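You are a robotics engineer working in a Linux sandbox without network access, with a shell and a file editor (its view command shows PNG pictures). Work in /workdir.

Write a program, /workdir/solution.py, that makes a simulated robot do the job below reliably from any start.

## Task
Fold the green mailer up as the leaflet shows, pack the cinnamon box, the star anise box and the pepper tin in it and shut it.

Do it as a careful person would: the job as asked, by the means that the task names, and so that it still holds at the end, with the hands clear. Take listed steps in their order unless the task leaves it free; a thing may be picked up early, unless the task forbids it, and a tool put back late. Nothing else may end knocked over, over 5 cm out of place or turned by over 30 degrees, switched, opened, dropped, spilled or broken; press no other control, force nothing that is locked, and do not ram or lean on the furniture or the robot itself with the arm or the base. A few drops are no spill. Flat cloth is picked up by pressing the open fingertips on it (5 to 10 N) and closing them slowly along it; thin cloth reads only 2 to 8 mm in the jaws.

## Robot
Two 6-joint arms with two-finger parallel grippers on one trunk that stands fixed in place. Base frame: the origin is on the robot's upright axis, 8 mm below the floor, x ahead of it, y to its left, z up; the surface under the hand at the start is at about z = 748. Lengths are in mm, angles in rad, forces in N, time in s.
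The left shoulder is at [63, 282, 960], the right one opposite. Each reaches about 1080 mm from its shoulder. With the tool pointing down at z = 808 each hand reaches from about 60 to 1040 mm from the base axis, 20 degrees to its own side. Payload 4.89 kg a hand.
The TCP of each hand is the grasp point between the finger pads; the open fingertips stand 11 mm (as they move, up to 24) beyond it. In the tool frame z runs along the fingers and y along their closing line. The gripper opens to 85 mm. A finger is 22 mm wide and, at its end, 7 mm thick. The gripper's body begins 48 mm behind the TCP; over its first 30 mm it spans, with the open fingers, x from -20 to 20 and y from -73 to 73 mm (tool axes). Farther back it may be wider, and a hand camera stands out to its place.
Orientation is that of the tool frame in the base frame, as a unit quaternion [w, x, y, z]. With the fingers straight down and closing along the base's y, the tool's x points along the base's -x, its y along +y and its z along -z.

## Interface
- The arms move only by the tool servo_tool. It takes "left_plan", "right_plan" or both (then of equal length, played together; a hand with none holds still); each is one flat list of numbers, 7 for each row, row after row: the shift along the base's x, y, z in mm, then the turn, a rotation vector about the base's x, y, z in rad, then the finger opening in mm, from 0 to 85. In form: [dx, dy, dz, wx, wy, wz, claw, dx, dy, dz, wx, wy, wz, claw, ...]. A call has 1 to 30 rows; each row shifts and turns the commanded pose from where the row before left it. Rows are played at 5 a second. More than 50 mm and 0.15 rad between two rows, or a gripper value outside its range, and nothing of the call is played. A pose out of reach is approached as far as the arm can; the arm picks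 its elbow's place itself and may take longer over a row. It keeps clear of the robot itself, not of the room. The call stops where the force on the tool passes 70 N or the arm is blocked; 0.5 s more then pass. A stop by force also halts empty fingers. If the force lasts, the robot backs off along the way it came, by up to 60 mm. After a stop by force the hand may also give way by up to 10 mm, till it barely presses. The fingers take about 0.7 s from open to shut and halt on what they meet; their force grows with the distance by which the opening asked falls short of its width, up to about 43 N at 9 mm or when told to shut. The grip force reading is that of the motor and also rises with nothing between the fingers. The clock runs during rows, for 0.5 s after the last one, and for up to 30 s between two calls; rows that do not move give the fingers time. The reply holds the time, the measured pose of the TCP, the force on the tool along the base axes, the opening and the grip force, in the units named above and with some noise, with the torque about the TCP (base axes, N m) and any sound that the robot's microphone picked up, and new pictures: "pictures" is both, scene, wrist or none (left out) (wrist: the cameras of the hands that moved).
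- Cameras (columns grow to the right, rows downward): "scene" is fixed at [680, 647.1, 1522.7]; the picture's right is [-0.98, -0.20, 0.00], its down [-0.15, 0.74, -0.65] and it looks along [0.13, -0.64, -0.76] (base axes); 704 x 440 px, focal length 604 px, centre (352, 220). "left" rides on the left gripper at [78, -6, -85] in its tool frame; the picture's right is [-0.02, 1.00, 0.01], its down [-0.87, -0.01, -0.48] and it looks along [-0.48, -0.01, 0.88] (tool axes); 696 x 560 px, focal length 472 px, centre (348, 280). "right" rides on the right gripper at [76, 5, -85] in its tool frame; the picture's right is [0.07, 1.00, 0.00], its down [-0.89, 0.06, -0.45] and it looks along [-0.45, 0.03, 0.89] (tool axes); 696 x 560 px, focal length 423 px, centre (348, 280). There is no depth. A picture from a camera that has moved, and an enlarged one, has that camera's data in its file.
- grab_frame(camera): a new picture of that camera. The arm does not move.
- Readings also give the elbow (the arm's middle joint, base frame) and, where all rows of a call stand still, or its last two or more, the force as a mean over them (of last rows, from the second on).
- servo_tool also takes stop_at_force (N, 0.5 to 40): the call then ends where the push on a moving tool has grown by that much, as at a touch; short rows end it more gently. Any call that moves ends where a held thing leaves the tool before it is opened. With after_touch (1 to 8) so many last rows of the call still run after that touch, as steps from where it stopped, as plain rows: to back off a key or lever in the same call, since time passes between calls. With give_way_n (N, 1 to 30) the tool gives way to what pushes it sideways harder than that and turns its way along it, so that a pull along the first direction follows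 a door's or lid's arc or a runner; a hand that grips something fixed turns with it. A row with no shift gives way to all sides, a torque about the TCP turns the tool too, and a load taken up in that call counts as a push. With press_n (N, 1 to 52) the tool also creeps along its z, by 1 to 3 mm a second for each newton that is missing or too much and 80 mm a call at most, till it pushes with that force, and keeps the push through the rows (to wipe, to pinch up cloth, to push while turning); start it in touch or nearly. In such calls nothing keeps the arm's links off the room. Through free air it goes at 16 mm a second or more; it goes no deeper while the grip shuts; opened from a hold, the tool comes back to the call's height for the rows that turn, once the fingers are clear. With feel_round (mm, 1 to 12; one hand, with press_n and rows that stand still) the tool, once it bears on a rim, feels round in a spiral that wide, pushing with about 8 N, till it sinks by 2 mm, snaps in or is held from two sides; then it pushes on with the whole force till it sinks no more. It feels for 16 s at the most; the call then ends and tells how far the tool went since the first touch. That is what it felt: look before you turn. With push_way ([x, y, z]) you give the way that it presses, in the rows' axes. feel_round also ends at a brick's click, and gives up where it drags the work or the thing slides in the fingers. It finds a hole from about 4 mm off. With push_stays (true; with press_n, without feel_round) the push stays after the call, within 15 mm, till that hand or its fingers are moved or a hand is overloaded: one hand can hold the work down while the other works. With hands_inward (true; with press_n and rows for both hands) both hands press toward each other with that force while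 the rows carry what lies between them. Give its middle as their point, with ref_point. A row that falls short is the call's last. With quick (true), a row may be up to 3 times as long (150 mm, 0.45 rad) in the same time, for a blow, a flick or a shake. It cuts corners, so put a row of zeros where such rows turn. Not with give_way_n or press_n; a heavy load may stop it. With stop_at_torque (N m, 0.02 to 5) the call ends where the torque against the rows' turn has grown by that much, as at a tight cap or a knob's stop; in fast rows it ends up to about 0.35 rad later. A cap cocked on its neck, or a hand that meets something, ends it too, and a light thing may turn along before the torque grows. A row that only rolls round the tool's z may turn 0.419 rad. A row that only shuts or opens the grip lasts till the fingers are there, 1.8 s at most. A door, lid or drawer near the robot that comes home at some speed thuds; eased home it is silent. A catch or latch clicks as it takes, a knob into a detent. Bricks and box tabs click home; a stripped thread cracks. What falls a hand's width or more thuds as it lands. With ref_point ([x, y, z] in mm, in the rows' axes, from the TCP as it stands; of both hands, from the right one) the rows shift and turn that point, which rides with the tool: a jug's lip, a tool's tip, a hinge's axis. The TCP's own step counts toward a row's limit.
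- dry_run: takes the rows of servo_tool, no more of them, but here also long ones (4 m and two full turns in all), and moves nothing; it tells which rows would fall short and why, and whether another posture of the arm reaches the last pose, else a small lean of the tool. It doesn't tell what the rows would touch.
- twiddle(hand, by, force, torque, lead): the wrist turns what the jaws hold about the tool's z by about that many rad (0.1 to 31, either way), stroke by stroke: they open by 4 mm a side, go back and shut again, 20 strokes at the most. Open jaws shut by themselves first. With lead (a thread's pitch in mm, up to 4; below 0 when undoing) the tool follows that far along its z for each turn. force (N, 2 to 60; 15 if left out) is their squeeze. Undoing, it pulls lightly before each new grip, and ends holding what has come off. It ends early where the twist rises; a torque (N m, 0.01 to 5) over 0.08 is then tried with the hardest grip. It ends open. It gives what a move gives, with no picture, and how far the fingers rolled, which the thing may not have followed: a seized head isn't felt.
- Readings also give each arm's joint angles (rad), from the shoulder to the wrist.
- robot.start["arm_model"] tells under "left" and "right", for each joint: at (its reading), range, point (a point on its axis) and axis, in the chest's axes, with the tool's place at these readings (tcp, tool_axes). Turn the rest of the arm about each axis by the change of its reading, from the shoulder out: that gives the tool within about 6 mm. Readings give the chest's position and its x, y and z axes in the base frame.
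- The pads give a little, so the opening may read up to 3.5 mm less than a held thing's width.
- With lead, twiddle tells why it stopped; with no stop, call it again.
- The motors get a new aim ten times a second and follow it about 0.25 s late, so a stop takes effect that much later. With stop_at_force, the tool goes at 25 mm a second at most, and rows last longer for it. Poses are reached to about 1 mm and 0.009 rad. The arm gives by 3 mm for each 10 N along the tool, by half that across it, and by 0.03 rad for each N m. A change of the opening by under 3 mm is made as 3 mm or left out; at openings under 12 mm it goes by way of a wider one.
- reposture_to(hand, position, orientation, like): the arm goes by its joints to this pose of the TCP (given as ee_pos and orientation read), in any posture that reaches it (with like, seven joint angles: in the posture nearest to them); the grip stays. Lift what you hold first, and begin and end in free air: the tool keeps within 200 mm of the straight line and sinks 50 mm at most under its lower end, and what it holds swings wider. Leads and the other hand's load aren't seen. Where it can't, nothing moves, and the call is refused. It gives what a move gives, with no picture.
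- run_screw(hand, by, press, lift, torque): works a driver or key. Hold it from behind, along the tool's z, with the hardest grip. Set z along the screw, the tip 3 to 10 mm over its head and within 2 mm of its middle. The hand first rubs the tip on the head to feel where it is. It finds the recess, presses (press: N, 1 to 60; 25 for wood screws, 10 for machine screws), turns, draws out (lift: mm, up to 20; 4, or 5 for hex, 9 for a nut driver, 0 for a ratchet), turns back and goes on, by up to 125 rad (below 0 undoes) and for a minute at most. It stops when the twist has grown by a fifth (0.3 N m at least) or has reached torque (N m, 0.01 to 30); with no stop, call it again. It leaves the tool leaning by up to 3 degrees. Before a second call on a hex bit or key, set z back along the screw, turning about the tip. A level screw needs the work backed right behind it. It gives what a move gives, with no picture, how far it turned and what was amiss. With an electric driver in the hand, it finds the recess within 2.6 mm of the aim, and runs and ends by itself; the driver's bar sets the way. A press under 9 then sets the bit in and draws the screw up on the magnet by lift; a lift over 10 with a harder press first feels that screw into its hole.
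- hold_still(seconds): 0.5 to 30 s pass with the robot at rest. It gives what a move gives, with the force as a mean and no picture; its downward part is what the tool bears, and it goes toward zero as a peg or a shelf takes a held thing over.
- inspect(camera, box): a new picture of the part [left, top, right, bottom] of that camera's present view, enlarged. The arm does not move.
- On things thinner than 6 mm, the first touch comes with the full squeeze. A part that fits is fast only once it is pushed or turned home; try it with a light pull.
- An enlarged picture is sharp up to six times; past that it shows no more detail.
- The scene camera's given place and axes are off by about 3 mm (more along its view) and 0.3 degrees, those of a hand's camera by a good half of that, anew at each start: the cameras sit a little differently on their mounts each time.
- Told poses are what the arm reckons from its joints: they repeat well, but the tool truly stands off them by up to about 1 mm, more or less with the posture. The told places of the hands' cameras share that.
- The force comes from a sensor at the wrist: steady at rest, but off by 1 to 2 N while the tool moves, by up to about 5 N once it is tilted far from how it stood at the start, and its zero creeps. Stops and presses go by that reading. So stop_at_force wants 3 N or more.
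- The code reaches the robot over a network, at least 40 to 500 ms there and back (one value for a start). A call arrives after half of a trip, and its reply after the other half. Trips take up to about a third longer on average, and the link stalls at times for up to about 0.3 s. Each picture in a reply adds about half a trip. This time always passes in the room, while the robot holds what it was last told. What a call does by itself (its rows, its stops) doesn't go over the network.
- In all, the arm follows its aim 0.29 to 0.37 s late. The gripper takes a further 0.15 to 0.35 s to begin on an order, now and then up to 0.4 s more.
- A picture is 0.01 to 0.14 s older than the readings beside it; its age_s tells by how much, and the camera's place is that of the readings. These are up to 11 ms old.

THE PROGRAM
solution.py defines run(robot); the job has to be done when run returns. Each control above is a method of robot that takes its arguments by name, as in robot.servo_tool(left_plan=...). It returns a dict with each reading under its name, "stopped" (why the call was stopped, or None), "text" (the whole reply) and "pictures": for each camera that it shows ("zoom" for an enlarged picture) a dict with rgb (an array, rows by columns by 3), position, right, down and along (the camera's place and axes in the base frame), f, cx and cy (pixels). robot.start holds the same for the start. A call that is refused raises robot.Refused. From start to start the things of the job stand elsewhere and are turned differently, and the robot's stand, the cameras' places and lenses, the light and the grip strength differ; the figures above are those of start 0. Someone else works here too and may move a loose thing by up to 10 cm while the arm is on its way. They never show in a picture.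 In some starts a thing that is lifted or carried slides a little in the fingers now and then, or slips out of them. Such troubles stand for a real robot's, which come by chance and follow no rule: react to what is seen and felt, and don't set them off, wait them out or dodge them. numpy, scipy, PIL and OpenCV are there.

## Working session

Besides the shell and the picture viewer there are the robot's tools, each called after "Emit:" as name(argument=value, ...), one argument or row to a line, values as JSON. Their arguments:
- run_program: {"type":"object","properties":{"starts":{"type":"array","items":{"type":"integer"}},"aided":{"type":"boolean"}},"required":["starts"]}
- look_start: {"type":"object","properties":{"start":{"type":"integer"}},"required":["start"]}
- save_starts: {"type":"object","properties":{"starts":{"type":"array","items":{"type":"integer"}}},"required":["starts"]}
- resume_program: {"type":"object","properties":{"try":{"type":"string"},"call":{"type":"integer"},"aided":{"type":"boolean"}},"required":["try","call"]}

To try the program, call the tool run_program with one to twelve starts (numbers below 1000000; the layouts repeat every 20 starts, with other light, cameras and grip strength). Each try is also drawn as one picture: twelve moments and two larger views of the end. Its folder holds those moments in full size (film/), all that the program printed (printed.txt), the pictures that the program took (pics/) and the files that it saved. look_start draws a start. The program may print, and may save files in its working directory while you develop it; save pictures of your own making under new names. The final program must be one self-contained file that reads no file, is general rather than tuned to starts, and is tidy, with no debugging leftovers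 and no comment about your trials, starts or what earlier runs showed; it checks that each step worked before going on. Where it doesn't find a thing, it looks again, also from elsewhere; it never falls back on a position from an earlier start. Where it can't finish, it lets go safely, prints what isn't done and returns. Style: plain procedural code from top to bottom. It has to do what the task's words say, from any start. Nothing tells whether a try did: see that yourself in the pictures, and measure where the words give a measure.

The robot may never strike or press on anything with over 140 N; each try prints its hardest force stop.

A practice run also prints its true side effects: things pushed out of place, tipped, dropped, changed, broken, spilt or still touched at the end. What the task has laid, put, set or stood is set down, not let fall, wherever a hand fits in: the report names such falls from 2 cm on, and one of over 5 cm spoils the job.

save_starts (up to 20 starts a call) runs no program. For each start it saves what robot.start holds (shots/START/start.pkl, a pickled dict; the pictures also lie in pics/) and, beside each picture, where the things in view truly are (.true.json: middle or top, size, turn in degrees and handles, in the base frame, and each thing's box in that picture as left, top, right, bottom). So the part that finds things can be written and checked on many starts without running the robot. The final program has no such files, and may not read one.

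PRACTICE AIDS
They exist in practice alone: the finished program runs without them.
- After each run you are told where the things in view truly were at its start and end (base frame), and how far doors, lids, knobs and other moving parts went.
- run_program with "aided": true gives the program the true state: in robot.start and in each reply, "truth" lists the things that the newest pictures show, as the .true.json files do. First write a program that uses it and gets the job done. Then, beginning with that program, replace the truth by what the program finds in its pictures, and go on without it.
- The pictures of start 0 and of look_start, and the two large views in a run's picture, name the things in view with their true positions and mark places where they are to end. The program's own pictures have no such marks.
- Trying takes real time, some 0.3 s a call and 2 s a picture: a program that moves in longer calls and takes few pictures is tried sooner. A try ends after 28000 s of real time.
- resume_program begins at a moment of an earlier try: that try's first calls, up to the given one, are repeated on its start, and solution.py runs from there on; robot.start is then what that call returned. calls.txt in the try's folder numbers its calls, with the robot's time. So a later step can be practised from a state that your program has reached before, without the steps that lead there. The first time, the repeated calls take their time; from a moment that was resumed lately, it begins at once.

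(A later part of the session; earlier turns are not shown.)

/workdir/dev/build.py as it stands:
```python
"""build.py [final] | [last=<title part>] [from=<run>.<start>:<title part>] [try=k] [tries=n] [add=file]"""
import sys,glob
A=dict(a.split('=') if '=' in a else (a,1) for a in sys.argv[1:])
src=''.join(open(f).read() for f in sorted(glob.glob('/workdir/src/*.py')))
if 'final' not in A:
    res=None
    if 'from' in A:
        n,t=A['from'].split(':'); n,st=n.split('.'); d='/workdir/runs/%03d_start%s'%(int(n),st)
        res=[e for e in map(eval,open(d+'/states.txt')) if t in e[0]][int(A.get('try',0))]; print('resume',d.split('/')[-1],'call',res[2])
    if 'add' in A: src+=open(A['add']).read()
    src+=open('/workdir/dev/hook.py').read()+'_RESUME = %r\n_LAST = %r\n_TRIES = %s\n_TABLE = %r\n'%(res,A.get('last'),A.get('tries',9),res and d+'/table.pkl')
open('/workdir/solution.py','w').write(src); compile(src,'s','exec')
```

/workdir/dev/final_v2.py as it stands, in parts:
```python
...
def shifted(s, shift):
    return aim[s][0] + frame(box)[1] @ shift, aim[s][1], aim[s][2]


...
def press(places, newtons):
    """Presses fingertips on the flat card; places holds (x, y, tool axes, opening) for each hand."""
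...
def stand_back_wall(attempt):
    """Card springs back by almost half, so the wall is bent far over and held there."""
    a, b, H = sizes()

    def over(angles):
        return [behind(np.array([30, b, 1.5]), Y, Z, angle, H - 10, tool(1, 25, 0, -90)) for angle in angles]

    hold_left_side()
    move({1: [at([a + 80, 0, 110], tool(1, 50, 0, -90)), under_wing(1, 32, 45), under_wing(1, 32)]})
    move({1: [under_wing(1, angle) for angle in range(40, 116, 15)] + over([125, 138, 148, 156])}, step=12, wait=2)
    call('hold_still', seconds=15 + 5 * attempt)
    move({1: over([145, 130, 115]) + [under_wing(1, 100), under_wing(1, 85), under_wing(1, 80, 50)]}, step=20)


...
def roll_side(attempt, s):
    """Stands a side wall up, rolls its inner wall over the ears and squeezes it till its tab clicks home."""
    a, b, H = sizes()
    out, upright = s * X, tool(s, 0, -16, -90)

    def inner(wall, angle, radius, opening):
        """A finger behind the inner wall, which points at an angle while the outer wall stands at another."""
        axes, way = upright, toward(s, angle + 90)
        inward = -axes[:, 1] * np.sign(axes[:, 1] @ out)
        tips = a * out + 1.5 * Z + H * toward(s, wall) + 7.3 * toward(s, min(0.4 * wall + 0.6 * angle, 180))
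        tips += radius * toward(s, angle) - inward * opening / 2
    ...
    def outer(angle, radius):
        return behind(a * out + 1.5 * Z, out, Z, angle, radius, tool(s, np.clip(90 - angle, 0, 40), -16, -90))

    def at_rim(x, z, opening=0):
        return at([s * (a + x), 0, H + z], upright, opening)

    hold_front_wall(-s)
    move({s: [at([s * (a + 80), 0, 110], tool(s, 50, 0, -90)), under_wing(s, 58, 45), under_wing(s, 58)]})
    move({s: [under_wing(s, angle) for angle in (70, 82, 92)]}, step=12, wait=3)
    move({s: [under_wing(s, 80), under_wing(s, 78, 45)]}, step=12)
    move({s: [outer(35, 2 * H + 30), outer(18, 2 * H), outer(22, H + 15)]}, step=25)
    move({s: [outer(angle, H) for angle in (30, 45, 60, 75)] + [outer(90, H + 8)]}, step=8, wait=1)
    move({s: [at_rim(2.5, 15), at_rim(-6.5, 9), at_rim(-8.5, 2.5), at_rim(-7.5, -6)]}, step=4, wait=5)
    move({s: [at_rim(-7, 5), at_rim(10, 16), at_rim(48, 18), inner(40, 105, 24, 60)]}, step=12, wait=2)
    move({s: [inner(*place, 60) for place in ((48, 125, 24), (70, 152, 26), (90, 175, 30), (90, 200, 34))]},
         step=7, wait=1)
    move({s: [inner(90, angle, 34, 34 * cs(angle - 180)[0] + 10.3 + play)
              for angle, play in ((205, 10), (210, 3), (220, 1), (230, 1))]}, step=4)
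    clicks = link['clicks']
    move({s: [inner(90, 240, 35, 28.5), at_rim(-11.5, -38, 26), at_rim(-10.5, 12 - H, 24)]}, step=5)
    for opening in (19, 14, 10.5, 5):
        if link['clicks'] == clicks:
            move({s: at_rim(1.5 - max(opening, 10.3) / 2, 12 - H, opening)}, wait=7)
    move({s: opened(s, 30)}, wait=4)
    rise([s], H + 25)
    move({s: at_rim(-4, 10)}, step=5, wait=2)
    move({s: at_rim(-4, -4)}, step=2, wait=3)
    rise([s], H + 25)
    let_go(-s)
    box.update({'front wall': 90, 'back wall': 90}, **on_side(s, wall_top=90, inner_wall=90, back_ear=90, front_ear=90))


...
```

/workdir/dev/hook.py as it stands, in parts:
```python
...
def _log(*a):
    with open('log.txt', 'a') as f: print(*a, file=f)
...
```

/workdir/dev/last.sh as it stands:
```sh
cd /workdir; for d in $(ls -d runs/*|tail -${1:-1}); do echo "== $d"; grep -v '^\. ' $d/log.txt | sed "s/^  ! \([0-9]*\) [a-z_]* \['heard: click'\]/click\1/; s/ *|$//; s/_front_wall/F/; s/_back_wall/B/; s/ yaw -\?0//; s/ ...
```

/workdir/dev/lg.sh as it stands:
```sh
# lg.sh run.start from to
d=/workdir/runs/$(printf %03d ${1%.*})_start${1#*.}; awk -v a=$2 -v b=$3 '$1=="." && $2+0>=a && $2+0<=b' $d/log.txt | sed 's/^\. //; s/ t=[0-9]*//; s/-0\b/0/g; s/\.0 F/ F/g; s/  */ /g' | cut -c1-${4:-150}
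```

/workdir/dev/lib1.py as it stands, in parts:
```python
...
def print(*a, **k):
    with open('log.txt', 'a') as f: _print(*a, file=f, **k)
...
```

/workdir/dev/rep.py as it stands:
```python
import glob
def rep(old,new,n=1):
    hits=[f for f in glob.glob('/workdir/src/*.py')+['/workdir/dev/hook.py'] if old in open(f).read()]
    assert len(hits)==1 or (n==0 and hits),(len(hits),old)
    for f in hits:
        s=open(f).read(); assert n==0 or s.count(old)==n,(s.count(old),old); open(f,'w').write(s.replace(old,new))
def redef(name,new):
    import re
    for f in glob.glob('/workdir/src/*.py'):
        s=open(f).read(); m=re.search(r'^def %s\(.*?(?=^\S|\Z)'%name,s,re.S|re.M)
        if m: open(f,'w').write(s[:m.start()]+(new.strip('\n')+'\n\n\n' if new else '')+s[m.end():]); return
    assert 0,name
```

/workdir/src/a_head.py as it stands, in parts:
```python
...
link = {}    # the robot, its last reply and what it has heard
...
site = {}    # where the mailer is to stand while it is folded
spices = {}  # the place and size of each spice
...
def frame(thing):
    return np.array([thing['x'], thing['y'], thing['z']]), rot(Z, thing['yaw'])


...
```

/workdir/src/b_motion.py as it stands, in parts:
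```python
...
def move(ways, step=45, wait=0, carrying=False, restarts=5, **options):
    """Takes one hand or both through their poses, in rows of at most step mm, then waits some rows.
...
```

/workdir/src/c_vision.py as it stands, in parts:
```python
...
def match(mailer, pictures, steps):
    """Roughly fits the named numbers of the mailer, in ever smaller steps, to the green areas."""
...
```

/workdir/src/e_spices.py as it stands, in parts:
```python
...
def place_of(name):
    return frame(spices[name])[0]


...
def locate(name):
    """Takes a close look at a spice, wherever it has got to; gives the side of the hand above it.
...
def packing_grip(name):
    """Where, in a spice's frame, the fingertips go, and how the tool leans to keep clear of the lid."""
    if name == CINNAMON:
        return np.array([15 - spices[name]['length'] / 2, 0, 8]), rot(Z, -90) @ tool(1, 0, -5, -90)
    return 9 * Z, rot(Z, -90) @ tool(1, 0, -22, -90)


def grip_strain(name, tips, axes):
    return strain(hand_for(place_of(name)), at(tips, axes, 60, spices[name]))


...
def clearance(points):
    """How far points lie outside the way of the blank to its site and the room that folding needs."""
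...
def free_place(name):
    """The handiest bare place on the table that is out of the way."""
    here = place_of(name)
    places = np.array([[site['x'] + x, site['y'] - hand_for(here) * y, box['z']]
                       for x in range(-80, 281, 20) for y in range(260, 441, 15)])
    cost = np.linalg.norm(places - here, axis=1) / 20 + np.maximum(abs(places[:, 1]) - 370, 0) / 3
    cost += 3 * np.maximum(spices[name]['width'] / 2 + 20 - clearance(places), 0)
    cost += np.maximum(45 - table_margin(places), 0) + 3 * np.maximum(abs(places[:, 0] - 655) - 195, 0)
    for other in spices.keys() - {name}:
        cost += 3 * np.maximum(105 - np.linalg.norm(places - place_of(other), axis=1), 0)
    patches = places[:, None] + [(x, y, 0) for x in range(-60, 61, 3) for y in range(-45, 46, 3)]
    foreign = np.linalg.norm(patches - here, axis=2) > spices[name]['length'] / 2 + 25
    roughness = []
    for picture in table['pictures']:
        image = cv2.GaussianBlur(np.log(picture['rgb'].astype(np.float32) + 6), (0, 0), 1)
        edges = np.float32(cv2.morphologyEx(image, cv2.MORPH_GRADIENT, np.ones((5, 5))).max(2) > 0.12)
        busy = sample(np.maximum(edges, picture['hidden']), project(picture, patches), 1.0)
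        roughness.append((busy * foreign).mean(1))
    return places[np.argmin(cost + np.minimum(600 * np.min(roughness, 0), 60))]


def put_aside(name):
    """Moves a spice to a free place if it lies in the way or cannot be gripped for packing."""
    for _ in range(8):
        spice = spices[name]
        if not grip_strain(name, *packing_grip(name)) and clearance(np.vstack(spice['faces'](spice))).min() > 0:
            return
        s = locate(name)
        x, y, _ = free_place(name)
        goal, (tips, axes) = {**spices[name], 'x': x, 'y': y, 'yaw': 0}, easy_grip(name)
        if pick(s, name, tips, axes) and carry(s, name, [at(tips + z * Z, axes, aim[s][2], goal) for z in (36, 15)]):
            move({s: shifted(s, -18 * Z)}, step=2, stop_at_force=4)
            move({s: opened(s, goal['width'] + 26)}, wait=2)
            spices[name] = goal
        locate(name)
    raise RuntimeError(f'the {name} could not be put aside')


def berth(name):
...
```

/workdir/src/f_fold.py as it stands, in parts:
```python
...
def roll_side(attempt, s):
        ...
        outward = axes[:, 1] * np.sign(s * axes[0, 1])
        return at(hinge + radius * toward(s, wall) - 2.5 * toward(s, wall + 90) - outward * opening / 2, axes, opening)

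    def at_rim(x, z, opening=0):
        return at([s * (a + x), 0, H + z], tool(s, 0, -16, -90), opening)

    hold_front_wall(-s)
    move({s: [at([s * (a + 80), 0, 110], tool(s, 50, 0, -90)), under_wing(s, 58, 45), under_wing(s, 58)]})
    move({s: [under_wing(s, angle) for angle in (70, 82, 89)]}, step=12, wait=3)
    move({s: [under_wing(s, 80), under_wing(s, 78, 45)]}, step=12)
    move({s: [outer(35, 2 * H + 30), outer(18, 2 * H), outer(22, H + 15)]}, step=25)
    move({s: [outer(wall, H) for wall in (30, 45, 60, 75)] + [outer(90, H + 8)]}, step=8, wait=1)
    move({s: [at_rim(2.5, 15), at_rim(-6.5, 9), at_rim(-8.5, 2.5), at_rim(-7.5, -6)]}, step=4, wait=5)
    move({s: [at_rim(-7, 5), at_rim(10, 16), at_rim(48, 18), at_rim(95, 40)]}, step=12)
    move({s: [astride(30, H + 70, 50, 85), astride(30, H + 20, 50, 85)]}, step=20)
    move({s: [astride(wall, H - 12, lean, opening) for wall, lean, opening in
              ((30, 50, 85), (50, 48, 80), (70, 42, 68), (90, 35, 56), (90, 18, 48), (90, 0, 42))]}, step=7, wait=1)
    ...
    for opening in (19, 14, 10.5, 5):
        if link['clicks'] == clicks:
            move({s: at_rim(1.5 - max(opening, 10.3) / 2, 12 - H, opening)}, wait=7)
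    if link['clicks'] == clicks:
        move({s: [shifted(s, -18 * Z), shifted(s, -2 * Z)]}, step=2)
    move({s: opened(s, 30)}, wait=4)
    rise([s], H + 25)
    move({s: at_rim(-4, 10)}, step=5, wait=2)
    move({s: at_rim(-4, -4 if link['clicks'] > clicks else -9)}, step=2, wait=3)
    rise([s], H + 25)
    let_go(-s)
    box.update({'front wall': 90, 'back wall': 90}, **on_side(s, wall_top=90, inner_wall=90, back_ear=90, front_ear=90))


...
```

```bash
cd /workdir && cat runs/068_start227/log.txt | sed 's/ t=[0-9]*//; s/R\[[^]]*\] w[^ ]* F\[[^]]*\]//' | cut -c1-150
```

```text
. 202 hold_front_wall:5  bw=82 fw=86 lbe=93 lfe=90 liw=65 llw=7 low=41 lwt=42 rbe=96 rfe=94 box -1 3 -1
. 203 hold_front_wall:6  fw=90 box -0 1 -1
. 204 hold_front_wall:13   box -1 2 -1
. 205 roll_side:19  L[-96 132 95] w0.0 F[2 -0 -1]  box -1 2 -1
. 206 roll_side:20  L[-95 70 121] w0.0 F[1 0 -1] bw=88 box -1 2 -1
. 207 roll_side:21  L[-141 94 116] w0.0 F[2 -1 -1]  box -1 2 -1
. 208 roll_side:22  L[-154 -0 13] w0.0 F[-0 0 -1]  box -1 2 -1
. 209 roll_side:23  L[-95 -0 68] w0.0 F[-2 0 -0] low=80 box -1 2 -1
. 210 roll_side:24  L[-72 0 64] w0.0 F[-4 -4 26] lbe=100 lfe=94 liw=76 low=61 lwt=44 box -1 2 -1
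. 211 roll_side:25  L[-176 -0 98] w0.0 F[-1 0 -1] liw=65 low=51 lwt=42 box -1 2 -1
. 212 roll_side:26  L[-121 -4 71] w85.0 F[-0 0 -0] lbe=91 box -1 2 -1
. 213 roll_side:27  L[-62 0 49] w42.0 F[-2 1 0] lbe=93 liw=73 low=89 lwt=48 box -1 2 -1
. 214 roll_side:29  L[-66 0 37] w33.6 F[-1 2 2] liw=85 lwt=56 box -1 2 -1
. 215 roll_side:30  L[-71 0 13] w23.5 F[-4 -0 3] liw=100 lwt=65 box -1 2 -1
. 216 roll_side:33  L[-74 0 13] w17.2 F[-4 0 2] liw=106 box -1 2 -1
. 217 roll_side:33  L[-76 0 13] w12.8 F[-5 0 2] lbe=91 lfe=91 liw=110 box -1 2 -1
. 218 roll_side:33  L[-78 0 13] w10.1 F[-2 -1 -0] liw=112 lwt=67 box -1 2 -1
. 219 roll_side:33  L[-78 1 13] w9.2 F[-5 0 0]  box -1 2 -1
. 220 roll_side:35  L[-78 1 11] w9.2 F[-6 -3 2] liw=104 lwt=76 box -1 2 -1
. 221 roll_side:36  L[-78 0 12] w30.4 F[-1 0 -0]  box -1 2 -1
. 222 roll_side:37  L[-77 -0 82] w30.4 F[-1 0 -1] lwt=74 box -1 2 -1
. 223 roll_side:38  L[-77 0 68] w0.0 F[-1 1 0]  box -1 2 -1
. 224 roll_side:39  L[-75 0 64] w0.0 F[-1 -6 36] liw=85 lwt=94 box -1 2 -1
  ! 224 roll_side ['heard: click']
. 225 roll_side:40  L[-76 0 68] w0.0 F[-2 0 -0]  box -1 2 -1
. 226 let_go:3   box -1 2 -1
. 227 let_go:4   box 0 2 -1
. 228 let_go:5   box 0 2 -1
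. 229 look:2  L[-76 0 82] w0.0 F[-2 1 -1]  box 0 2 -1
. 230 look:6  L[-162 -67 268] w85.0 F[1 0 -1]  box 0 2 -1
roll_side -1 @201 bw=88 fw=90 lbe=91 lfe=91 liw=85 llw=7 low=89 lwt=94 rbe=96 rfe=94 |
end
```

```bash
cd /workdir
cat > /tmp/add.py <<'EOF'

_fp = free_place
def free_place(name):
    p = _fp(name); sp = spices[name]
    _log('  free', name[:4], _f(place_of(name)), '%.0f' % sp['yaw'], '>', _f(p), 'strain %.1f clear %.1f' % (grip_strain(name, *packing_grip(name)), clearance(np.vstack(sp['faces'](sp))).min()), 'site', _f([site['x'], site['y']]))
    link['k'] = link.get('k', 0) + 1
    if link['k'] > 4: raise SystemExit
    return p
EOF
python3 dev/build.py last=find add=/tmp/add.py
```

```text
(no output)
```

Emit:
run_program(
  starts=[229],
  aided=true,
)

```text
start 229: the program ran to its end; ended at 62 s after 34 calls; force stops 0; side effects: none; picture: runs/069_start229/film.png
truly, at the start (base frame, mm): green mailer middle [584.0, 18.0, 732.0], turned -100.0 degrees; cinnamon box middle [738.0, 213.0, 739.0], turned 139.0 degrees; green mailer inside top [589.0, 18.0, 733.0], turned -100.0 degrees; star anise box middle [603.0, 369.0, 739.0], turned 61.0 degrees; pepper tin middle [618.0, -360.0, 739.0], turned 90.0 degrees; green mailer left inner wall middle [618.0, 202.0, 732.0], turned to -0.0 degrees (shut 90.0, open 0.0); green mailer left front ear middle [523.0, 141.0, 732.0], turned to -0.0 degrees (shut 90.0, open 0.0); green mailer left wall top middle [612.0, 170.0, 732.0], turned to -0.0 degrees (shut 90.0, open 0.0); green mailer right inner wall middle [551.0, -165.0, 732.0], turned to -0.0 degrees (shut 90.0, open 0.0); green mailer right wall top middle [557.0, -133.0, 732.0], turned to -0.0 degrees (shut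 90.0, open 0.0); green mailer right outer wall middle [563.0, -100.0, 732.0], turned to -0.0 degrees (shut 90.0, open 0.0); green mailer left outer wall middle [606.0, 136.0, 732.0], turned to -0.0 degrees (shut 90.0, open 0.0); green mailer right front ear middle [484.0, -74.0, 732.0], turned to -0.0 degrees (shut 90.0, open 0.0); green mailer right back ear middle [646.0, -104.0, 732.0], turned to 0.0 degrees (shut 90.0, open 0.0); green mailer left back ear middle [685.0, 111.0, 732.0], turned to 0.0 degrees (shut 90.0, open 0.0); green mailer front wall middle [502.0, 33.0, 732.0], turned to 0.0 degrees (shut 90.0, open 0.0)
truly, at the end (base frame, mm): green mailer middle [584.0, 18.0, 732.0], turned -100.0 degrees; cinnamon box middle [731.0, 289.0, 739.0], turned 180.0 degrees; green mailer inside top [589.0, 18.0, 733.0], turned -100.0 degrees; star anise box middle [603.0, 369.0, 739.0], turned 61.0 degrees; pepper tin middle [618.0, -360.0, 739.0], turned 90.0 degrees; green mailer left front ear middle [523.0, 141.0, 732.0], turned to -0.0 degrees (shut 90.0, open 0.0); green mailer right inner wall middle [551.0, -165.0, 732.0], turned to -0.0 degrees (shut 90.0, open 0.0); green mailer right wall top middle [557.0, -133.0, 732.0], turned to -0.0 degrees (shut 90.0, open 0.0); green mailer right front ear middle [484.0, -74.0, 732.0], turned to -0.0 degrees (shut 90.0, open 0.0); green mailer right outer wall middle [563.0, -100.0, 732.0], turned to -0.0 degrees (shut 90.0, open 0.0); green mailer left wall top middle [612.0, 170.0, 732.0], turned to 0.0 degrees (shut 90.0, open 0.0); green mailer left outer wall middle [606.0, 136.0, 732.0], turned to 0.0 degrees (shut 90.0, open 0.0); green mailer left inner wall middle [618.0, 202.0, 732.0], turned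 to 0.0 degrees (shut 90.0, open 0.0); green mailer front wall middle [502.0, 33.0, 732.0], turned to 0.0 degrees (shut 90.0, open 0.0); green mailer right back ear middle [646.0, -104.0, 732.0], turned to 0.0 degrees (shut 90.0, open 0.0); green mailer left back ear middle [685.0, 111.0, 732.0], turned to 0.0 degrees (shut 90.0, open 0.0)
truly, parts that move: green mailer left inner wall turns from 90 (shut) to 0 (open) degrees: -0 at the start, -0 to -0 on the way, 0 at the end; green mailer left front ear turns from 90 (shut) to 0 (open) degrees: -0 at the start, -0 to -0 on the way, -0 at the end; green mailer left wall top turns from 90 (shut) to 0 (open) degrees: -0 at the start, -0 to -0 on the way, 0 at the end; green mailer right inner wall turns from 90 (shut) to 0 (open) degrees: -0 at the start, -0 to -0 on the way, -0 at the end; green mailer right wall top turns from 90 (shut) to 0 (open) degrees: -0 at the start, -0 to -0 on the way, -0 at the end; green mailer right outer wall turns from 90 (shut) to 0 (open) degrees: -0 at the start, -0 to -0 on the way, -0 at the end; green mailer left outer wall turns from 90 (shut) to 0 (open) degrees: -0 at the start, -0 to -0 on the way, 0 at the end; green mailer right front ear turns from 90 (shut) to 0 (open) degrees: -0 at the start, -0 to -0 on the way, -0 at the end
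```

```bash
cd /workdir && sh dev/last.sh 1
```

```text
== runs/069_start229
  free cinn 739 214 729 -42 > 730 288 729 strain 0.0 clear -74.4 site 570 13;prepare @0  | site 570 13 abH [89.7 53.9 60.5] off [ 0.7  0.4 -0.4 -1.2];end t=62;
```

```bash
cd /workdir && python3 - <<'EOF'
import sys; sys.path.insert(0,'dev')
from rep import *
rep("""    cost += 3 * np.maximum(spices[name]['width'] / 2 + 20 - clearance(places), 0)
""","""    corners = [(x * (length / 2 + 6), y * (width / 2 + 16), 0) for x in (1, -1) for y in (1, -1)]
    cost += 3 * np.max([np.maximum(-clearance(places + corner), 0) for corner in corners], 0)
""")
rep("""    here = place_of(name)
    places = np.array([[site""","""    here, length, width = place_of(name), spices[name]['length'], spices[name]['width']
    places = np.array([[site""")
rep("axis=2) > spices[name]['length'] / 2 + 25","axis=2) > length / 2 + 25")
rep("""            spices[name] = goal
        locate(name)
""","""            spices[name] = goal
        locate(name)
        if np.linalg.norm(place_of(name) - frame(goal)[0]) < 10:
            return
""")
EOF
python3 dev/build.py "last=roll and lock the right"
```

```text
(no output)
```

Emit:
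run_program(
  starts=[227,229],
  aided=true,
)

```text
start 227: the program ran to its end; ended at 794 s after 299 calls; force stops 0; side effects: none; picture: runs/070_start227/film.png
truly, at the start (base frame, mm): green mailer middle [437.0, 43.0, 745.0], turned -99.0 degrees; cinnamon box middle [435.0, 343.0, 753.0], turned 153.0 degrees; green mailer inside top [441.0, 43.0, 747.0], turned -99.0 degrees; star anise box middle [346.0, 267.0, 753.0], turned -74.0 degrees; pepper tin middle [390.0, -273.0, 753.0], turned -78.0 degrees; green mailer right lid wing middle [589.0, -73.0, 745.0], turned to 0.0 degrees (shut 90.0, open 0.0); green mailer right back ear middle [503.0, -70.0, 745.0], turned to 0.0 degrees (shut 90.0, open 0.0); green mailer lid middle [603.0, 16.0, 745.0], turned to -0.0 degrees (shut 90.0, open 0.0); green mailer back wall middle [521.0, 30.0, 745.0], turned to -0.0 degrees (shut 90.0, open 0.0); green mailer right outer wall middle [419.0, -65.0, 745.0], turned to -0.0 degrees (shut 90.0, open 0.0); green mailer right wall top middle [414.0, -97.0, 745.0], turned to -0.0 degrees (shut 90.0, open 0.0); mailer leaflet middle [800.0, -100.0, 876.0], turned -99.0 degrees; green mailer right inner wall middle [409.0, -128.0, 745.0], turned to -0.0 degrees (shut 90.0, open 0.0); green mailer tuck flap middle [681.0, 4.0, 745.0], turned to -0.0 degrees (shut 90.0, open 0.0); green mailer left inner wall middle [465.0, 215.0, 745.0], turned to -0.0 degrees (shut 90.0, open 0.0); green mailer left lid wing middle [618.0, 106.0, 745.0], turned to 0.0 degrees (shut 90.0, open 0.0)
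truly, at the end (base frame, mm): green mailer middle [465.0, 18.0, 745.0], turned -91.0 degrees; cinnamon box middle [435.0, 343.0, 753.0], turned 153.0 degrees; green mailer inside top [469.0, 18.0, 747.0], turned -91.0 degrees; star anise box middle [559.0, 355.0, 753.0], turned 0.0 degrees; pepper tin middle [481.0, -315.0, 753.0], turned -78.0 degrees; green mailer right lid wing middle [519.0, -73.0, 858.0], turned to 1.2 degrees (shut 90.0, open 0.0); green mailer left lid wing middle [523.0, 108.0, 858.0], turned to 0.4 degrees (shut 90.0, open 0.0); green mailer tuck flap middle [523.0, 17.0, 937.0], turned to 0.0 degrees (shut 90.0, open 0.0); green mailer left inner wall middle [466.0, 112.0, 806.0], turned to 78.2 degrees (shut 90.0, open 0.0); green mailer left wall top middle [467.0, 138.0, 792.0], turned to 32.0 degrees (shut 90.0, open 0.0); green mailer lid middle [522.0, 17.0, 858.0], turned to -0.1 degrees (shut 90.0, open 0.0); green mailer right front ear middle [429.0, -56.0, 775.0], turned to 94.2 degrees (shut 90.0, open 0.0); green mailer left front ear middle [432.0, 94.0, 775.0], turned to 94.4 degrees (shut 90.0, open 0.0); green mailer right inner wall middle [461.0, -155.0, 756.0], turned to 1.0 degrees (shut 90.0, open 0.0); green mailer left outer wall middle [467.0, 118.0, 767.0], turned to 48.6 degrees (shut 90.0, open 0.0); green mailer right wall top middle [462.0, -123.0, 752.0], turned to 0.9 degrees (shut 90.0, open 0.0)
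truly, parts that move: green mailer right lid wing turns from 90 (shut) to 0 (open) degrees: 0 at the start, 0 to 6.8 on the way, 1.2 at the end; green mailer right back ear turns from 90 (shut) to 0 (open) degrees: 0 at the start, -42.1 to 172 on the way, 96.3 at the end; green mailer lid turns from 90 (shut) to 0 (open) degrees: -0 at the start, -0.4 to 6.6 on the way, -0.1 at the end; green mailer back wall turns from 90 (shut) to 0 (open) degrees: -0 at the start, -0 to 151.6 on the way, 89.4 at the end; green mailer right outer wall turns from 90 (shut) to 0 (open) degrees: -0 at the start, -0 to 20.6 on the way, 6.3 at the end; green mailer right wall top turns from 90 (shut) to 0 (open) degrees: -0 at the start, -0 to 1.1 on the way, 0.9 at the end; green mailer right inner wall turns from 90 (shut) to 0 (open) degrees: -0 at the start, -0 to 1.2 on the way, 1 at the end; green mailer tuck flap turns from 90 (shut) to 0 (open) degrees: -0 at the start, -0 to -0 on the way, 0 at the end
Stopped, since the tries to roll and lock the left side failed. Not done: roll and lock the left side, lift the right side, raise the right side, roll and lock the right side

start 229: the program ran to its end; ended at 868 s after 375 calls; force stops 0; side effects: none; picture: runs/070_start229/film.png
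truly, at the start (base frame, mm): green mailer middle [584.0, 18.0, 732.0], turned -100.0 degrees; cinnamon box middle [738.0, 213.0, 739.0], turned 139.0 degrees; green mailer inside top [589.0, 18.0, 733.0], turned -100.0 degrees; star anise box middle [603.0, 369.0, 739.0], turned 61.0 degrees; pepper tin middle [618.0, -360.0, 739.0], turned 90.0 degrees; green mailer left inner wall middle [618.0, 202.0, 732.0], turned to -0.0 degrees (shut 90.0, open 0.0); green mailer left front ear middle [523.0, 141.0, 732.0], turned to -0.0 degrees (shut 90.0, open 0.0); green mailer left wall top middle [612.0, 170.0, 732.0], turned to -0.0 degrees (shut 90.0, open 0.0); green mailer right inner wall middle [551.0, -165.0, 732.0], turned to -0.0 degrees (shut 90.0, open 0.0); green mailer right wall top middle [557.0, -133.0, 732.0], turned to -0.0 degrees (shut 90.0, open 0.0); green mailer right outer wall middle [563.0, -100.0, 732.0], turned to -0.0 degrees (shut 90.0, open 0.0); green mailer left outer wall middle [606.0, 136.0, 732.0], turned to -0.0 degrees (shut 90.0, open 0.0); green mailer right front ear middle [484.0, -74.0, 732.0], turned to -0.0 degrees (shut 90.0, open 0.0); green mailer right back ear middle [646.0, -104.0, 732.0], turned to 0.0 degrees (shut 90.0, open 0.0); green mailer left back ear middle [685.0, 111.0, 732.0], turned to 0.0 degrees (shut 90.0, open 0.0); green mailer front wall middle [502.0, 33.0, 732.0], turned to 0.0 degrees (shut 90.0, open 0.0)
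truly, at the end (base frame, mm): green mailer middle [565.0, 15.0, 732.0], turned -85.0 degrees; cinnamon box middle [830.0, 288.0, 739.0], turned 180.0 degrees; green mailer inside top [569.0, 16.0, 733.0], turned -85.0 degrees; pepper tin middle [618.0, -360.0, 739.0], turned 90.0 degrees; green mailer left lid wing middle [615.0, 120.0, 845.0], turned to 1.3 degrees (shut 90.0, open 0.0); green mailer right inner wall middle [575.0, -101.0, 808.0], turned to 79.0 degrees (shut 90.0, open 0.0); green mailer right lid wing middle [632.0, -80.0, 845.0], turned to 1.3 degrees (shut 90.0, open 0.0); green mailer left wall top middle [558.0, 101.0, 792.0], turned to 93.0 degrees (shut 90.0, open 0.0); green mailer tuck flap middle [633.0, 21.0, 923.0], turned to -0.6 degrees (shut 90.0, open 0.0); green mailer right wall top middle [576.0, -115.0, 781.0], turned to -6.0 degrees (shut 90.0, open 0.0); green mailer left outer wall middle [558.0, 104.0, 762.0], turned to 89.6 degrees (shut 90.0, open 0.0); green mailer right front ear middle [541.0, -75.0, 761.0], turned to 85.9 degrees (shut 90.0, open 0.0); green mailer left inner wall middle [558.0, 97.0, 763.0], turned to 86.4 degrees (shut 90.0, open 0.0); green mailer lid middle [624.0, 20.0, 844.0], turned to -7.6 degrees (shut 90.0, open 0.0); green mailer right outer wall middle [574.0, -93.0, 755.0], turned to 50.4 degrees (shut 90.0, open 0.0); green mailer right back ear middle [602.0, -69.0, 760.0], turned to 87.5 degrees (shut 90.0, open 0.0)
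truly, parts that move: green mailer left inner wall turns from 90 (shut) to 0 (open) degrees: -0 at the start, -0 to 102.2 on the way, 86.4 at the end; green mailer left front ear turns from 90 (shut) to 0 (open) degrees: -0 at the start, -13.2 to 172 on the way, 89.5 at the end; green mailer left wall top turns from 90 (shut) to 0 (open) degrees: -0 at the start, -0.5 to 97.1 on the way, 93 at the end; green mailer right inner wall turns from 90 (shut) to 0 (open) degrees: -0 at the start, -0 to 130.1 on the way, 79 at the end; green mailer right wall top turns from 90 (shut) to 0 (open) degrees: -0 at the start, -17.6 to 98.4 on the way, -6 at the end; green mailer right outer wall turns from 90 (shut) to 0 (open) degrees: -0 at the start, -0.1 to 90.7 on the way, 50.4 at the end; green mailer left outer wall turns from 90 (shut) to 0 (open) degrees: -0 at the start, -0.1 to 91 on the way, 89.6 at the end; green mailer right front ear turns from 90 (shut) to 0 (open) degrees: -0 at the start, -13.2 to 172 on the way, 85.9 at the end
Stopped, since the tries to roll and lock the right side failed. Not done: roll and lock the right side
```

```bash
cd /workdir && sh dev/last.sh 2; python3 dev/rollstat.py 70
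```

```text
== runs/070_start227
prepare @0  | site 440 20 abH [80.7 55.6 57.8] off [ 0.2  0.1 -0.1 -1.6];priseF @47 fw=27;creaseB @72 fw=48 bw=26;raise_lid @91 bw=44;make_room @102;standB @106 bw=152 lbe=-21 rbe=-21 |bw 92/152;standF @121 fw=85 bw=91;fold_ears 1 @135 bw=74 rbe=97 rfe=95;fold_ears -1 @152 lbe=97 lfe=94;prise_side -1 @169 liw=25;raise_side -1 @186 low=41
  ! 230 let_go ["right hand out of reach, approached as far as the arm can: row 1 (row 1: the arm can't take that pose from this posture; short by 0.0 mm and 0.052 rad)"];roll_side -1 @204 bw=90 low=50 liw=78 lwt=-5 row=10 |lwt 90/-5 liw 90/78;roll_side -1 AGAIN @235 low=41 lfe=90 lwt=32 |lwt 90/32;roll_side -1 AGAIN AGAIN @268 low=48 |lwt 90/32;end t=792;
== runs/070_start229
prepare @0  | site 570 13 abH [89.7 53.9 60.5] off [ 0.7  0.4 -0.4 -1.1];priseF @40 fw=30;creaseB @65 fw=47 bw=27;raise_lid @85 bw=44;make_room @97;standB @112 bw=146 l=-8 lbe=-10 rbe=-10 |bw 84/146;standF @127 fw=85 bw=85;fold_ears 1 @141 bw=70 rbe=95 rfe=93;fold_ears -1 @159 bw=76 lbe=95 lfe=94;prise_side -1 @176 liw=25;raise_side -1 @193 low=40;click231;roll_side -1 @211 fw=90 bw=88 low=88 lbe=90 liw=85 lwt=94;prise_side 1 @243 riw=24;raise_side 1 @260 row=42;roll_side 1 @278 riw=71 rwt=20 row=46 |rwt 90/20 riw 90/71;roll_side 1 AGAIN @311 fw=85 rfe=90 rwt=-4 |rwt 90/-4 riw 90/73;roll_side 1 AGAIN AGAIN @343 rbe=88 riw=79 row=56 |rwt 90/-6;end t=867;
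70.227 81 56 58 l bw90 w0 e108,110 dx0 91/91/17F29 81/3/95 75/10/95F13 ck []
70.227 81 56 58 l bw88 w0 e114,113 dx-2 91/72/46F43 86/38/91 86/46/103F1 ck []
70.227 81 56 58 l bw90 w0 e96,97 dx0 57/32/87F26 89/37/84 89/44/98F0 ck []
70.229 90 54 60 l bw86 w2 e109,102 dx-2 91/88/22F26 86/80/40 88/95/47F2 ck [7]
70.229 90 54 60 r bw91 w1 e100,100 dx1 91/98/25F24 86/24/101 86/24/101F0 ck []
70.229 90 54 60 r bw91 w1 e94,93 dx0 71/34/85F20 80/3/109 75/10/109F9 ck []
70.229 90 54 60 r bw91 w1 e90,93 dx0 74/29/90F21 78/4/96 73/10/96F9 ck []
```

```bash
cd /workdir && f() { sh dev/lg.sh $1 $2 $3 250 | sed "s/$4\[[^]]*\] w[^ ]* F\[[^]]*\]//"; }; f 70.227 211 225 R; f 70.229 216 225 R; f 70.229 286 293 L; f 70.229 319 326 L; f 70.229 113 125 X
```

```text
211 roll_side:22  L[-155 1 14] w0 F[0 0 0] box 1 1 -1
212 roll_side:23  L[-95 1 67] w0 F[-2 1 0] liw=30 low=86 lwt=4 box 1 1 -1
213 roll_side:24  L[-73 1 64] w0 F[-7 -3 29] lbe=110 lfe=108 liw=17 low=91 lwt=91 box 0 2 -1
214 roll_side:25  L[-176 1 98] w0 F[-1 0 -1] lfe=94 liw=23 low=51 lwt=49 box 0 2 -1
215 roll_side:26  L[-121 -3 71] w85 F[0 0 0] lbe=97 box 0 2 -1
216 roll_side:27  L[-61 -1 49] w60.5 F[-1 -3 -7] liw=95 low=81 lwt=3 box 0 2 0 tilt 1
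217 roll_side:29  L[-67 1 46] w60.5 F[-5 -5 13] low=75 lwt=10 box 0 2 0
218 roll_side:30  L[-69 1 30] w61.1 F[-2 -4 26] lbe=99 lfe=97 liw=121 lwt=-3 box 0 2 0
219 roll_side:33  L[-69 1 29] w60.9 F[6 -2 23] box 0 2 0
220 roll_side:33  L[-69 1 29] w60.9 F[14 -1 21] lbe=90 lfe=90 box 0 2 0
221 roll_side:33  L[-70 2 29] w60.9 F[18 -3 20] lbe=88 box -1 2 0
222 roll_side:33  L[-70 2 29] w60.9 F[18 -3 20] box -2 2 0
223 roll_side:35  L[-73 1 18] w62.4 F[14 -1 3] liw=116 lwt=4 box -4 2 1
224 roll_side:36  L[-72 1 19] w61.5 F[1 0 2] box -3 2 1
225 roll_side:37  L[-76 -4 77] w59.2 F[3 -2 -16] fw=93 liw=127 low=54 lwt=-8 row=20 box -10 5 2 tilt 20
216 roll_side:20  L[-107 69 124] w0 F[0 1 1] bw=93 llw=2 box 2 2 0
217 roll_side:21  L[-152 93 119] w0 F[0 1 1] bw=86 box 2 2 0
218 roll_side:22  L[-166 0 15] w0 F[0 1 1] box 2 2 0
219 roll_side:23  L[-103 1 71] w0 F[0 0 0] liw=32 low=84 lwt=4 box 2 2 0
220 roll_side:24  L[-81 1 67] w0 F[-2 -5 26] lbe=102 lfe=109 liw=22 low=91 lwt=88 box 2 2 0
221 roll_side:25  L[-185 1 101] w0 F[0 1 0] lfe=94 low=50 lwt=47 box 2 2 0
222 roll_side:26  L[-133 -3 73] w85 F[0 0 1] lbe=95 box 2 2 0
223 roll_side:27  L[-72 1 51] w41.7 F[0 0 2] liw=40 low=86 lwt=80 box 2 2 0
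224 roll_side:29  L[-76 1 39] w33.2 F[1 0 2] lbe=90 lfe=90 liw=47 low=88 lwt=95 box 2 2 0
225 roll_side:30  L[-76 1 17] w25.7 F[8 -1 10] liw=64 lwt=97 box 2 2 0
286 roll_side:23 R[106 0 71] w0 F[0 0 0]  riw=32 row=84 rwt=4 box 1 1 0
287 roll_side:24 R[83 0 66] w0 F[1 0 24]  rbe=100 rfe=100 riw=25 row=91 rwt=98 box 1 1 0
288 roll_side:25 R[186 0 102] w0 F[0 1 0]  row=50 rwt=53 box 1 1 0
289 roll_side:26 R[135 -4 72] w85 F[1 -1 2]  rbe=95 rfe=93 box 1 1 0
290 roll_side:27 R[73 0 50] w42 F[1 1 1] riw=101 row=86 rwt=24 box 0 2 0
291 roll_side:27 R[73 0 50] w42.3 F[0 0 0]  box 0 2 0
292 roll_side:27 R[71 0 50] w42.3 F[1 0 0]  riw=98 row=88 box 0 2 0
293 roll_side:29 R[75 0 39] w33.7 F[0 1 2]  riw=107 rwt=34 box 0 2 0
319 roll_side:22 R[167 0 16] w0 F[1 0 2]  box 0 1 0
320 roll_side:23 R[104 0 72] w0 F[1 1 0]  row=79 box 0 1 0
321 roll_side:24 R[81 0 66] w0 F[2 -4 20]  riw=85 row=71 rwt=34 box 0 1 0
322 roll_side:25 R[185 0 103] w0 F[-1 1 0]  riw=71 row=52 rwt=20 box 0 1 0
323 roll_side:26 R[133 -4 74] w84.8 F[1 -1 2]  rbe=90 rfe=90 box 0 1 0
324 roll_side:27 R[71 -2 54] w62.4 F[0 -2 -8]  fw=91 riw=109 row=80 rwt=3 box 0 1 0 tilt 2
325 roll_side:29 R[76 1 50] w62.1 F[2 3 9]  row=75 rwt=10 box 0 1 0
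326 roll_side:30 R[75 1 29] w62.1 F[-8 2 16]  riw=120 rwt=-1 box 0 1 0
113 hold_left_side:3 L[-174 1 99] w66 F[-1 0 1] box 0 0 0
114 press:2 L[-174 2 14] w66 F[0 0 0] box 0 0 0
115 press:7 L[-174 2 9] w67.7 F[1 -2 19] box 0 0 0
116 press:7 L[-174 2 9] w70 F[3 -4 41] box 0 0 0
117 press:7 L[-174 2 9] w70.7 F[4 -5 46] box 0 0 0
118 stand_back_wall:8 R[109 168 54] w0 F[10 3 6] L[-174 2 9] w71.2 F[3 -4 45] rlw=-1 box 0 0 0 tilt 1
119 stand_back_wall:9 R[31 17 39] w0 F[10 10 19] L[-176 2 9] w71.6 F[-2 -6 45] bw=141 lbe=-7 l=-16 rbe=-6 rlw=1 box -2 -4 -1
120 stand_back_wall:9 R[31 15 37] w0 F[9 6 16] L[-176 2 9] w71.6 F[-1 -6 45] bw=144 lbe=-14 l=-19 rbe=-14 box -2 -4 -1
121 stand_back_wall:10 R[31 13 35] w0 F[9 3 12] L[-176 2 8] w71.6 F[-2 -7 45] bw=146 lbe=-24 l=-22 rbe=-24 box -2 -4 -1
122 stand_back_wall:11 R[156 88 120] w0 F[1 -2 3] L[-176 2 8] w71.2 F[-1 -7 44] lbe=-10 rbe=-10 box -2 -4 -1
123 look:2 R[155 89 119] w0 F[0 -1 3] L[-174 1 42] w66 F[0 0 0] box -1 -4 -1
124 look:2 R[158 87 120] w0 F[1 -1 2] L[-175 0 69] w66 F[0 1 0] box -1 -4 -1
125 look:6 R[164 -95 256] w84.8 F[0 1 1] L[-163 -96 255] w84.8 F[0 0 0] l=-8 box -1 -4 -1
```

```bash
cd /workdir && grep -h "stand_back_wall:8" runs/04[7-9]*/log.txt runs/05*/log.txt runs/06*/log.txt runs/07*/log.txt | sed 's/ t=[0-9]*//; s/L\[[^]]*\] w[^ ]* F\[[^]]*\]//; s/stand_back_wall:8//; s/w0.0//' | cut -c3-70 | paste - - ; grep -h "^stand_back_wall" runs/04[7-9]*/log.txt runs/05*/log.txt | grep -o " l=[-0-9]*" | tr '\n' ' '; sh dev/lg.sh 70.229 96 112 130
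```

```text
141  R[104 160 49]  F[2 1 2]   box -1 0 0	138  R[107 161 50]  F[6 3 4]   box -0 0 -0
147  R[107 162 49]  F[5 1 2]   box 0 0 0 tilt 1	111  R[96 164 52]  F[4 3 -0]  bw=43 low=2 box -1 -0 -0 tilt 2
119  R[98 163 48]  F[9 4 2]   box -1 -1 -0 tilt 1	117  R[105 157 47]  F[1 -1 2]   box 0 0 -0
147  R[109 164 51]  F[12 3 4]  bw=41 box 1 1 -0 tilt 1	125  R[110 167 52]  F[6 3 4]  rlw=-0 box -0 -0 0 tilt 1
142  R[97 156 49]  F[1 0 -1]   box 0 0 -0	131  R[118 167 52]  F[3 -1 1]   box 0 1 -0
130  R[102 156 48]  F[-0 0 -3]   box -1 -1 0	136  R[108 172 54]  F[4 1 1]   box -1 0 0 tilt 1
133  R[96 157 47]  F[-0 -3 3]   box 1 -1 0	132  R[114 167 53]  F[8 2 4]   box -0 -0 0 tilt 1
144  R[101 159 48]  F[-1 0 -4]   box 1 -1 -0	161  R[99 155 47]  F[1 1 -1]   box 1 1 -0
129  R[118 166 52]  F[3 -1 1]   box -0 1 -0 tilt 1	136  R[104 164 50]  F[5 1 2]  low=2 rlw=-1 box 0 0 0 tilt 2
141  R[95 155 47]  F[-0 -3 4]   box 1 -1 0	153  R[110 166 49]  F[6 -0 1]  rlw=-0 box 1 0 -0 tilt 1
140  R[111 170 54]  F[11 6 2]   box -1 -0 0 tilt 1	110  R[98 166 50]  F[4 0 5]   box -1 0 0 tilt 1
112  R[97 166 52]  F[6 1 5]  bw=42 low=2 box -0 1 1 tilt 2	118  R[109 168 54]  F[10 3 6]  rlw=-1 box 0 -0 0 tilt 1
 l=-16  l=-17  l=-35  l=-14  l=-33  l=-8  l=-8  l=-21  l=-8 98 make_room:6 L[-119 1 99] w0 F[0 0 1] box 1 0 0
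99 press:2 L[-118 1 15] w0 F[0 1 1] box 1 0 0
100 press:7 L[-118 1 10] w0 F[1 -4 20] low=0 box 1 0 0
101 press:7 L[-118 1 10] w0 F[1 -7 31] box 1 0 0
102 scoop_front_wall:3 R[34 -100 90] w60.4 F[0 0 2] L[-118 1 10] w0 F[2 -7 32] box 1 0 0
103 scoop_front_wall:4 R[34 -55 34] w60.4 F[0 -2 0] L[-118 1 10] w0 F[1 -7 31] fw=60 box 1 0 0
104 scoop_front_wall:5 R[34 -54 34] w3.2 F[1 -2 2] L[-118 1 10] w0 F[1 -6 31] fw=89 box 1 0 0
105 make_room:9 L[-118 1 50] w0 F[0 0 0] box 1 1 0
106 make_room:11 R[34 -54 35] w2.7 F[0 1 2] bw=42 box 1 1 0
107 release_front_wall:3 R[33 -84 33] w59.7 F[0 0 2] fw=50 box 1 12 0
108 release_front_wall:4 R[34 -84 90] w59.7 F[1 0 1] box 1 12 0
109 look:2 R[34 -84 90] w59.7 F[1 0 1] L[-116 19 85] w0 F[0 1 0] box 1 12 0
110 look:6 R[163 -92 256] w85 F[0 0 1] L[-162 -91 256] w84.8 F[0 0 0] box 1 12 0
```

```bash
cd /workdir && python3 - <<'EOF'
import glob,re
for d in sorted(glob.glob('/workdir/runs/*')):
    if int(d.split('/')[-1][:3])<47: continue
    try: L=open(d+'/log.txt').read().split('\n')
    except Exception: continue
    st={}; o=[]
    for l in L:
        if l.startswith('. '): st.update({k:int(v) for k,v in re.findall(r' (\w+)=(-?\d+)',l)})
        m=re.match(r'\. \d+ (stand_back_wall|raise_lid):(\d+)',l)
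        if m:
            F=re.search(r'R\[.*?F\[(.*?)\]',l); o.append((m[1][0],'%s bw%d l%d'%(F[1] if F else '',st.get('bw',0),st.get('l',0))))
    r=[x[1] for x in o if x[0]=='r']; s=[x[1] for x in o if x[0]=='s']
    if s and r: print(d.split('/')[-1].replace('_start','.'),'|',r[0],'|',s[0],'|',s[1],'|',s[-2])
EOF
```

```text
047.11 | -1 0 0 bw28 l0 | 2 1 2 bw42 l1 | 35 -12 37 bw140 l-20 | 35 -7 37 bw157 l-38
047.12 | 0 0 2 bw27 l0 | 6 3 4 bw42 l1 | 31 -12 35 bw139 l-16 | 33 -6 35 bw156 l-36
047.57 | 0 -1 -1 bw27 l0 | 5 1 2 bw43 l1 | 30 -14 31 bw139 l-18 | 33 -4 34 bw157 l-35
047.7 | 0 1 -2 bw16 l0 | 4 3 -0 bw43 l1 | 25 -7 29 bw141 l-16 | 28 2 33 bw156 l-31
047.8 | 2 1 -0 bw27 l0 | 9 4 2 bw42 l1 | 31 1 32 bw141 l-19 | 33 -2 35 bw155 l-33
048.100 | 1 -1 3 bw27 l0 | 1 -1 2 bw46 l1 | 2 10 19 bw142 l1 | 3 3 9 bw150 l1
048.101 | 2 -1 -0 bw27 l0 | 12 3 4 bw41 l1 | 17 6 14 bw142 l-18 | 16 3 11 bw145 l-21
048.109 | -1 1 2 bw26 l0 | 6 3 4 bw41 l1 | -0 14 21 bw142 l1 | -1 4 8 bw152 l1
048.113 | 1 1 -1 bw19 l0 | 1 0 -1 bw47 l1 | 1 11 16 bw142 l1 | 2 3 8 bw150 l1
050.114 | -2 -1 -1 bw25 l0 | 3 -1 1 bw42 l1 | 1 8 11 bw140 l1 |  bw151 l1
050.115 | -0 -0 -3 bw27 l0 | -0 0 -3 bw43 l1 | 1 12 18 bw142 l1 |  bw151 l1
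050.116 | -1 -1 -2 bw25 l1 | 4 1 1 bw40 l1 | -1 13 20 bw142 l1 |  bw151 l1
050.118 | -1 -4 3 bw28 l0 | -0 -3 3 bw44 l1 | 2 10 20 bw142 l1 | 1 3 9 bw151 l1
050.119 | -0 -1 1 bw27 l0 | 8 2 4 bw42 l1 | -1 8 11 bw140 l1 |  bw152 l1
050.124 | -2 0 -4 bw27 l0 | -1 0 -4 bw43 l1 | 11 9 16 bw141 l-16 | 10 4 8 bw146 l-21
050.130 | 1 0 -1 bw27 l0 | 1 1 -1 bw43 l1 | 2 11 17 bw142 l1 | 3 3 9 bw150 l1
055.114 | -2 -2 -1 bw26 l0 | 3 -1 1 bw42 l1 | -0 10 11 bw140 l1 |  bw153 l1
055.117 | -0 -1 0 bw27 l0 | 5 1 2 bw45 l1 | 10 9 16 bw141 l-16 | 10 3 11 bw146 l-21
055.118 | -1 -2 3 bw27 l0 | -0 -3 4 bw44 l1 | 1 8 17 bw146 l1 | 0 2 9 bw152 l1
055.121 | 1 -2 -1 bw26 l0 | 6 -0 1 bw42 l1 | 15 8 18 bw141 l-16 | 14 3 11 bw146 l-22
060.222 | 3 2 0 bw24 l2 | 11 6 2 bw41 l1 | 2 11 10 bw140 l1 | 2 6 6 bw152 l1
060.227 | 1 -2 3 bw26 l0 | 4 0 5 bw44 l1 | 0 14 23 bw143 l1 | -1 5 7 bw153 l1
070.227 | 0 -1 3 bw26 l0 | 6 1 5 bw42 l1 | 1 13 23 bw142 l1 | 1 4 8 bw152 l1
070.229 | 1 -2 2 bw27 l0 | 10 3 6 bw42 l1 | 10 10 19 bw141 l-16 | 9 3 12 bw146 l-22
```

```bash
cd /workdir
python3 - <<'EOF'
import sys,re; sys.path.insert(0,'dev')
from rep import *
s=open('dev/final_v2.py').read()
old=re.search(r'^def roll_side\(.*?(?=^\S)',s,re.S|re.M)[0]
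redef('roll_side',old)
rep("for angle in (70, 82, 92)]","for angle in (70, 82, 89)]")
rep('''till its tab clicks home."""''','''till its tab clicks home.
    The back wall is first set just short of upright, so that neither its ear nor the wing is in the way."""''')
rep("""12 - H, opening)}, wait=7)
""","""12 - H, opening)}, wait=7)
    if link['clicks'] == clicks:
        move({s: [shifted(s, -18 * Z), shifted(s, -2 * Z)]}, step=2)
""")
rep("move({s: at_rim(-4, -4)}, step=2, wait=3)","move({s: at_rim(-4, -4 if link['clicks'] > clicks else -9)}, step=2, wait=3)")
rep("range(40, 116, 15)] + over([125, 138, 148, 156])","range(40, 131, 15)] + over([137, 148, 156])")
EOF
cat > dev/inject.py <<'EOF'

import sys as _s2
_mv = move; _done = set(); _cnt = {}
def move(*a, **k):
    r = _mv(*a, **k); fr = _s2._getframe(1); key = (fr.f_code.co_name, fr.f_locals.get('s', 0))
    _cnt[key] = _cnt.get(key, 0) + 1
    if _INJECT.get(key) == _cnt[key]: raise RuntimeError('injected %s line %d' % (key, fr.f_lineno - fr.f_code.co_firstlineno))
    return r
EOF
(cat dev/inject.py; echo "_INJECT = {('roll_side', -1): 6, ('roll_side', 1): 8, ('raise_side', 1): 4, ('prise', 1): 4}") > /tmp/add.py
python3 dev/build.py "from=70.227:roll and lock the left" "last=roll and lock the right" add=/tmp/add.py
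```

```text
resume 070_start227 call 204
```

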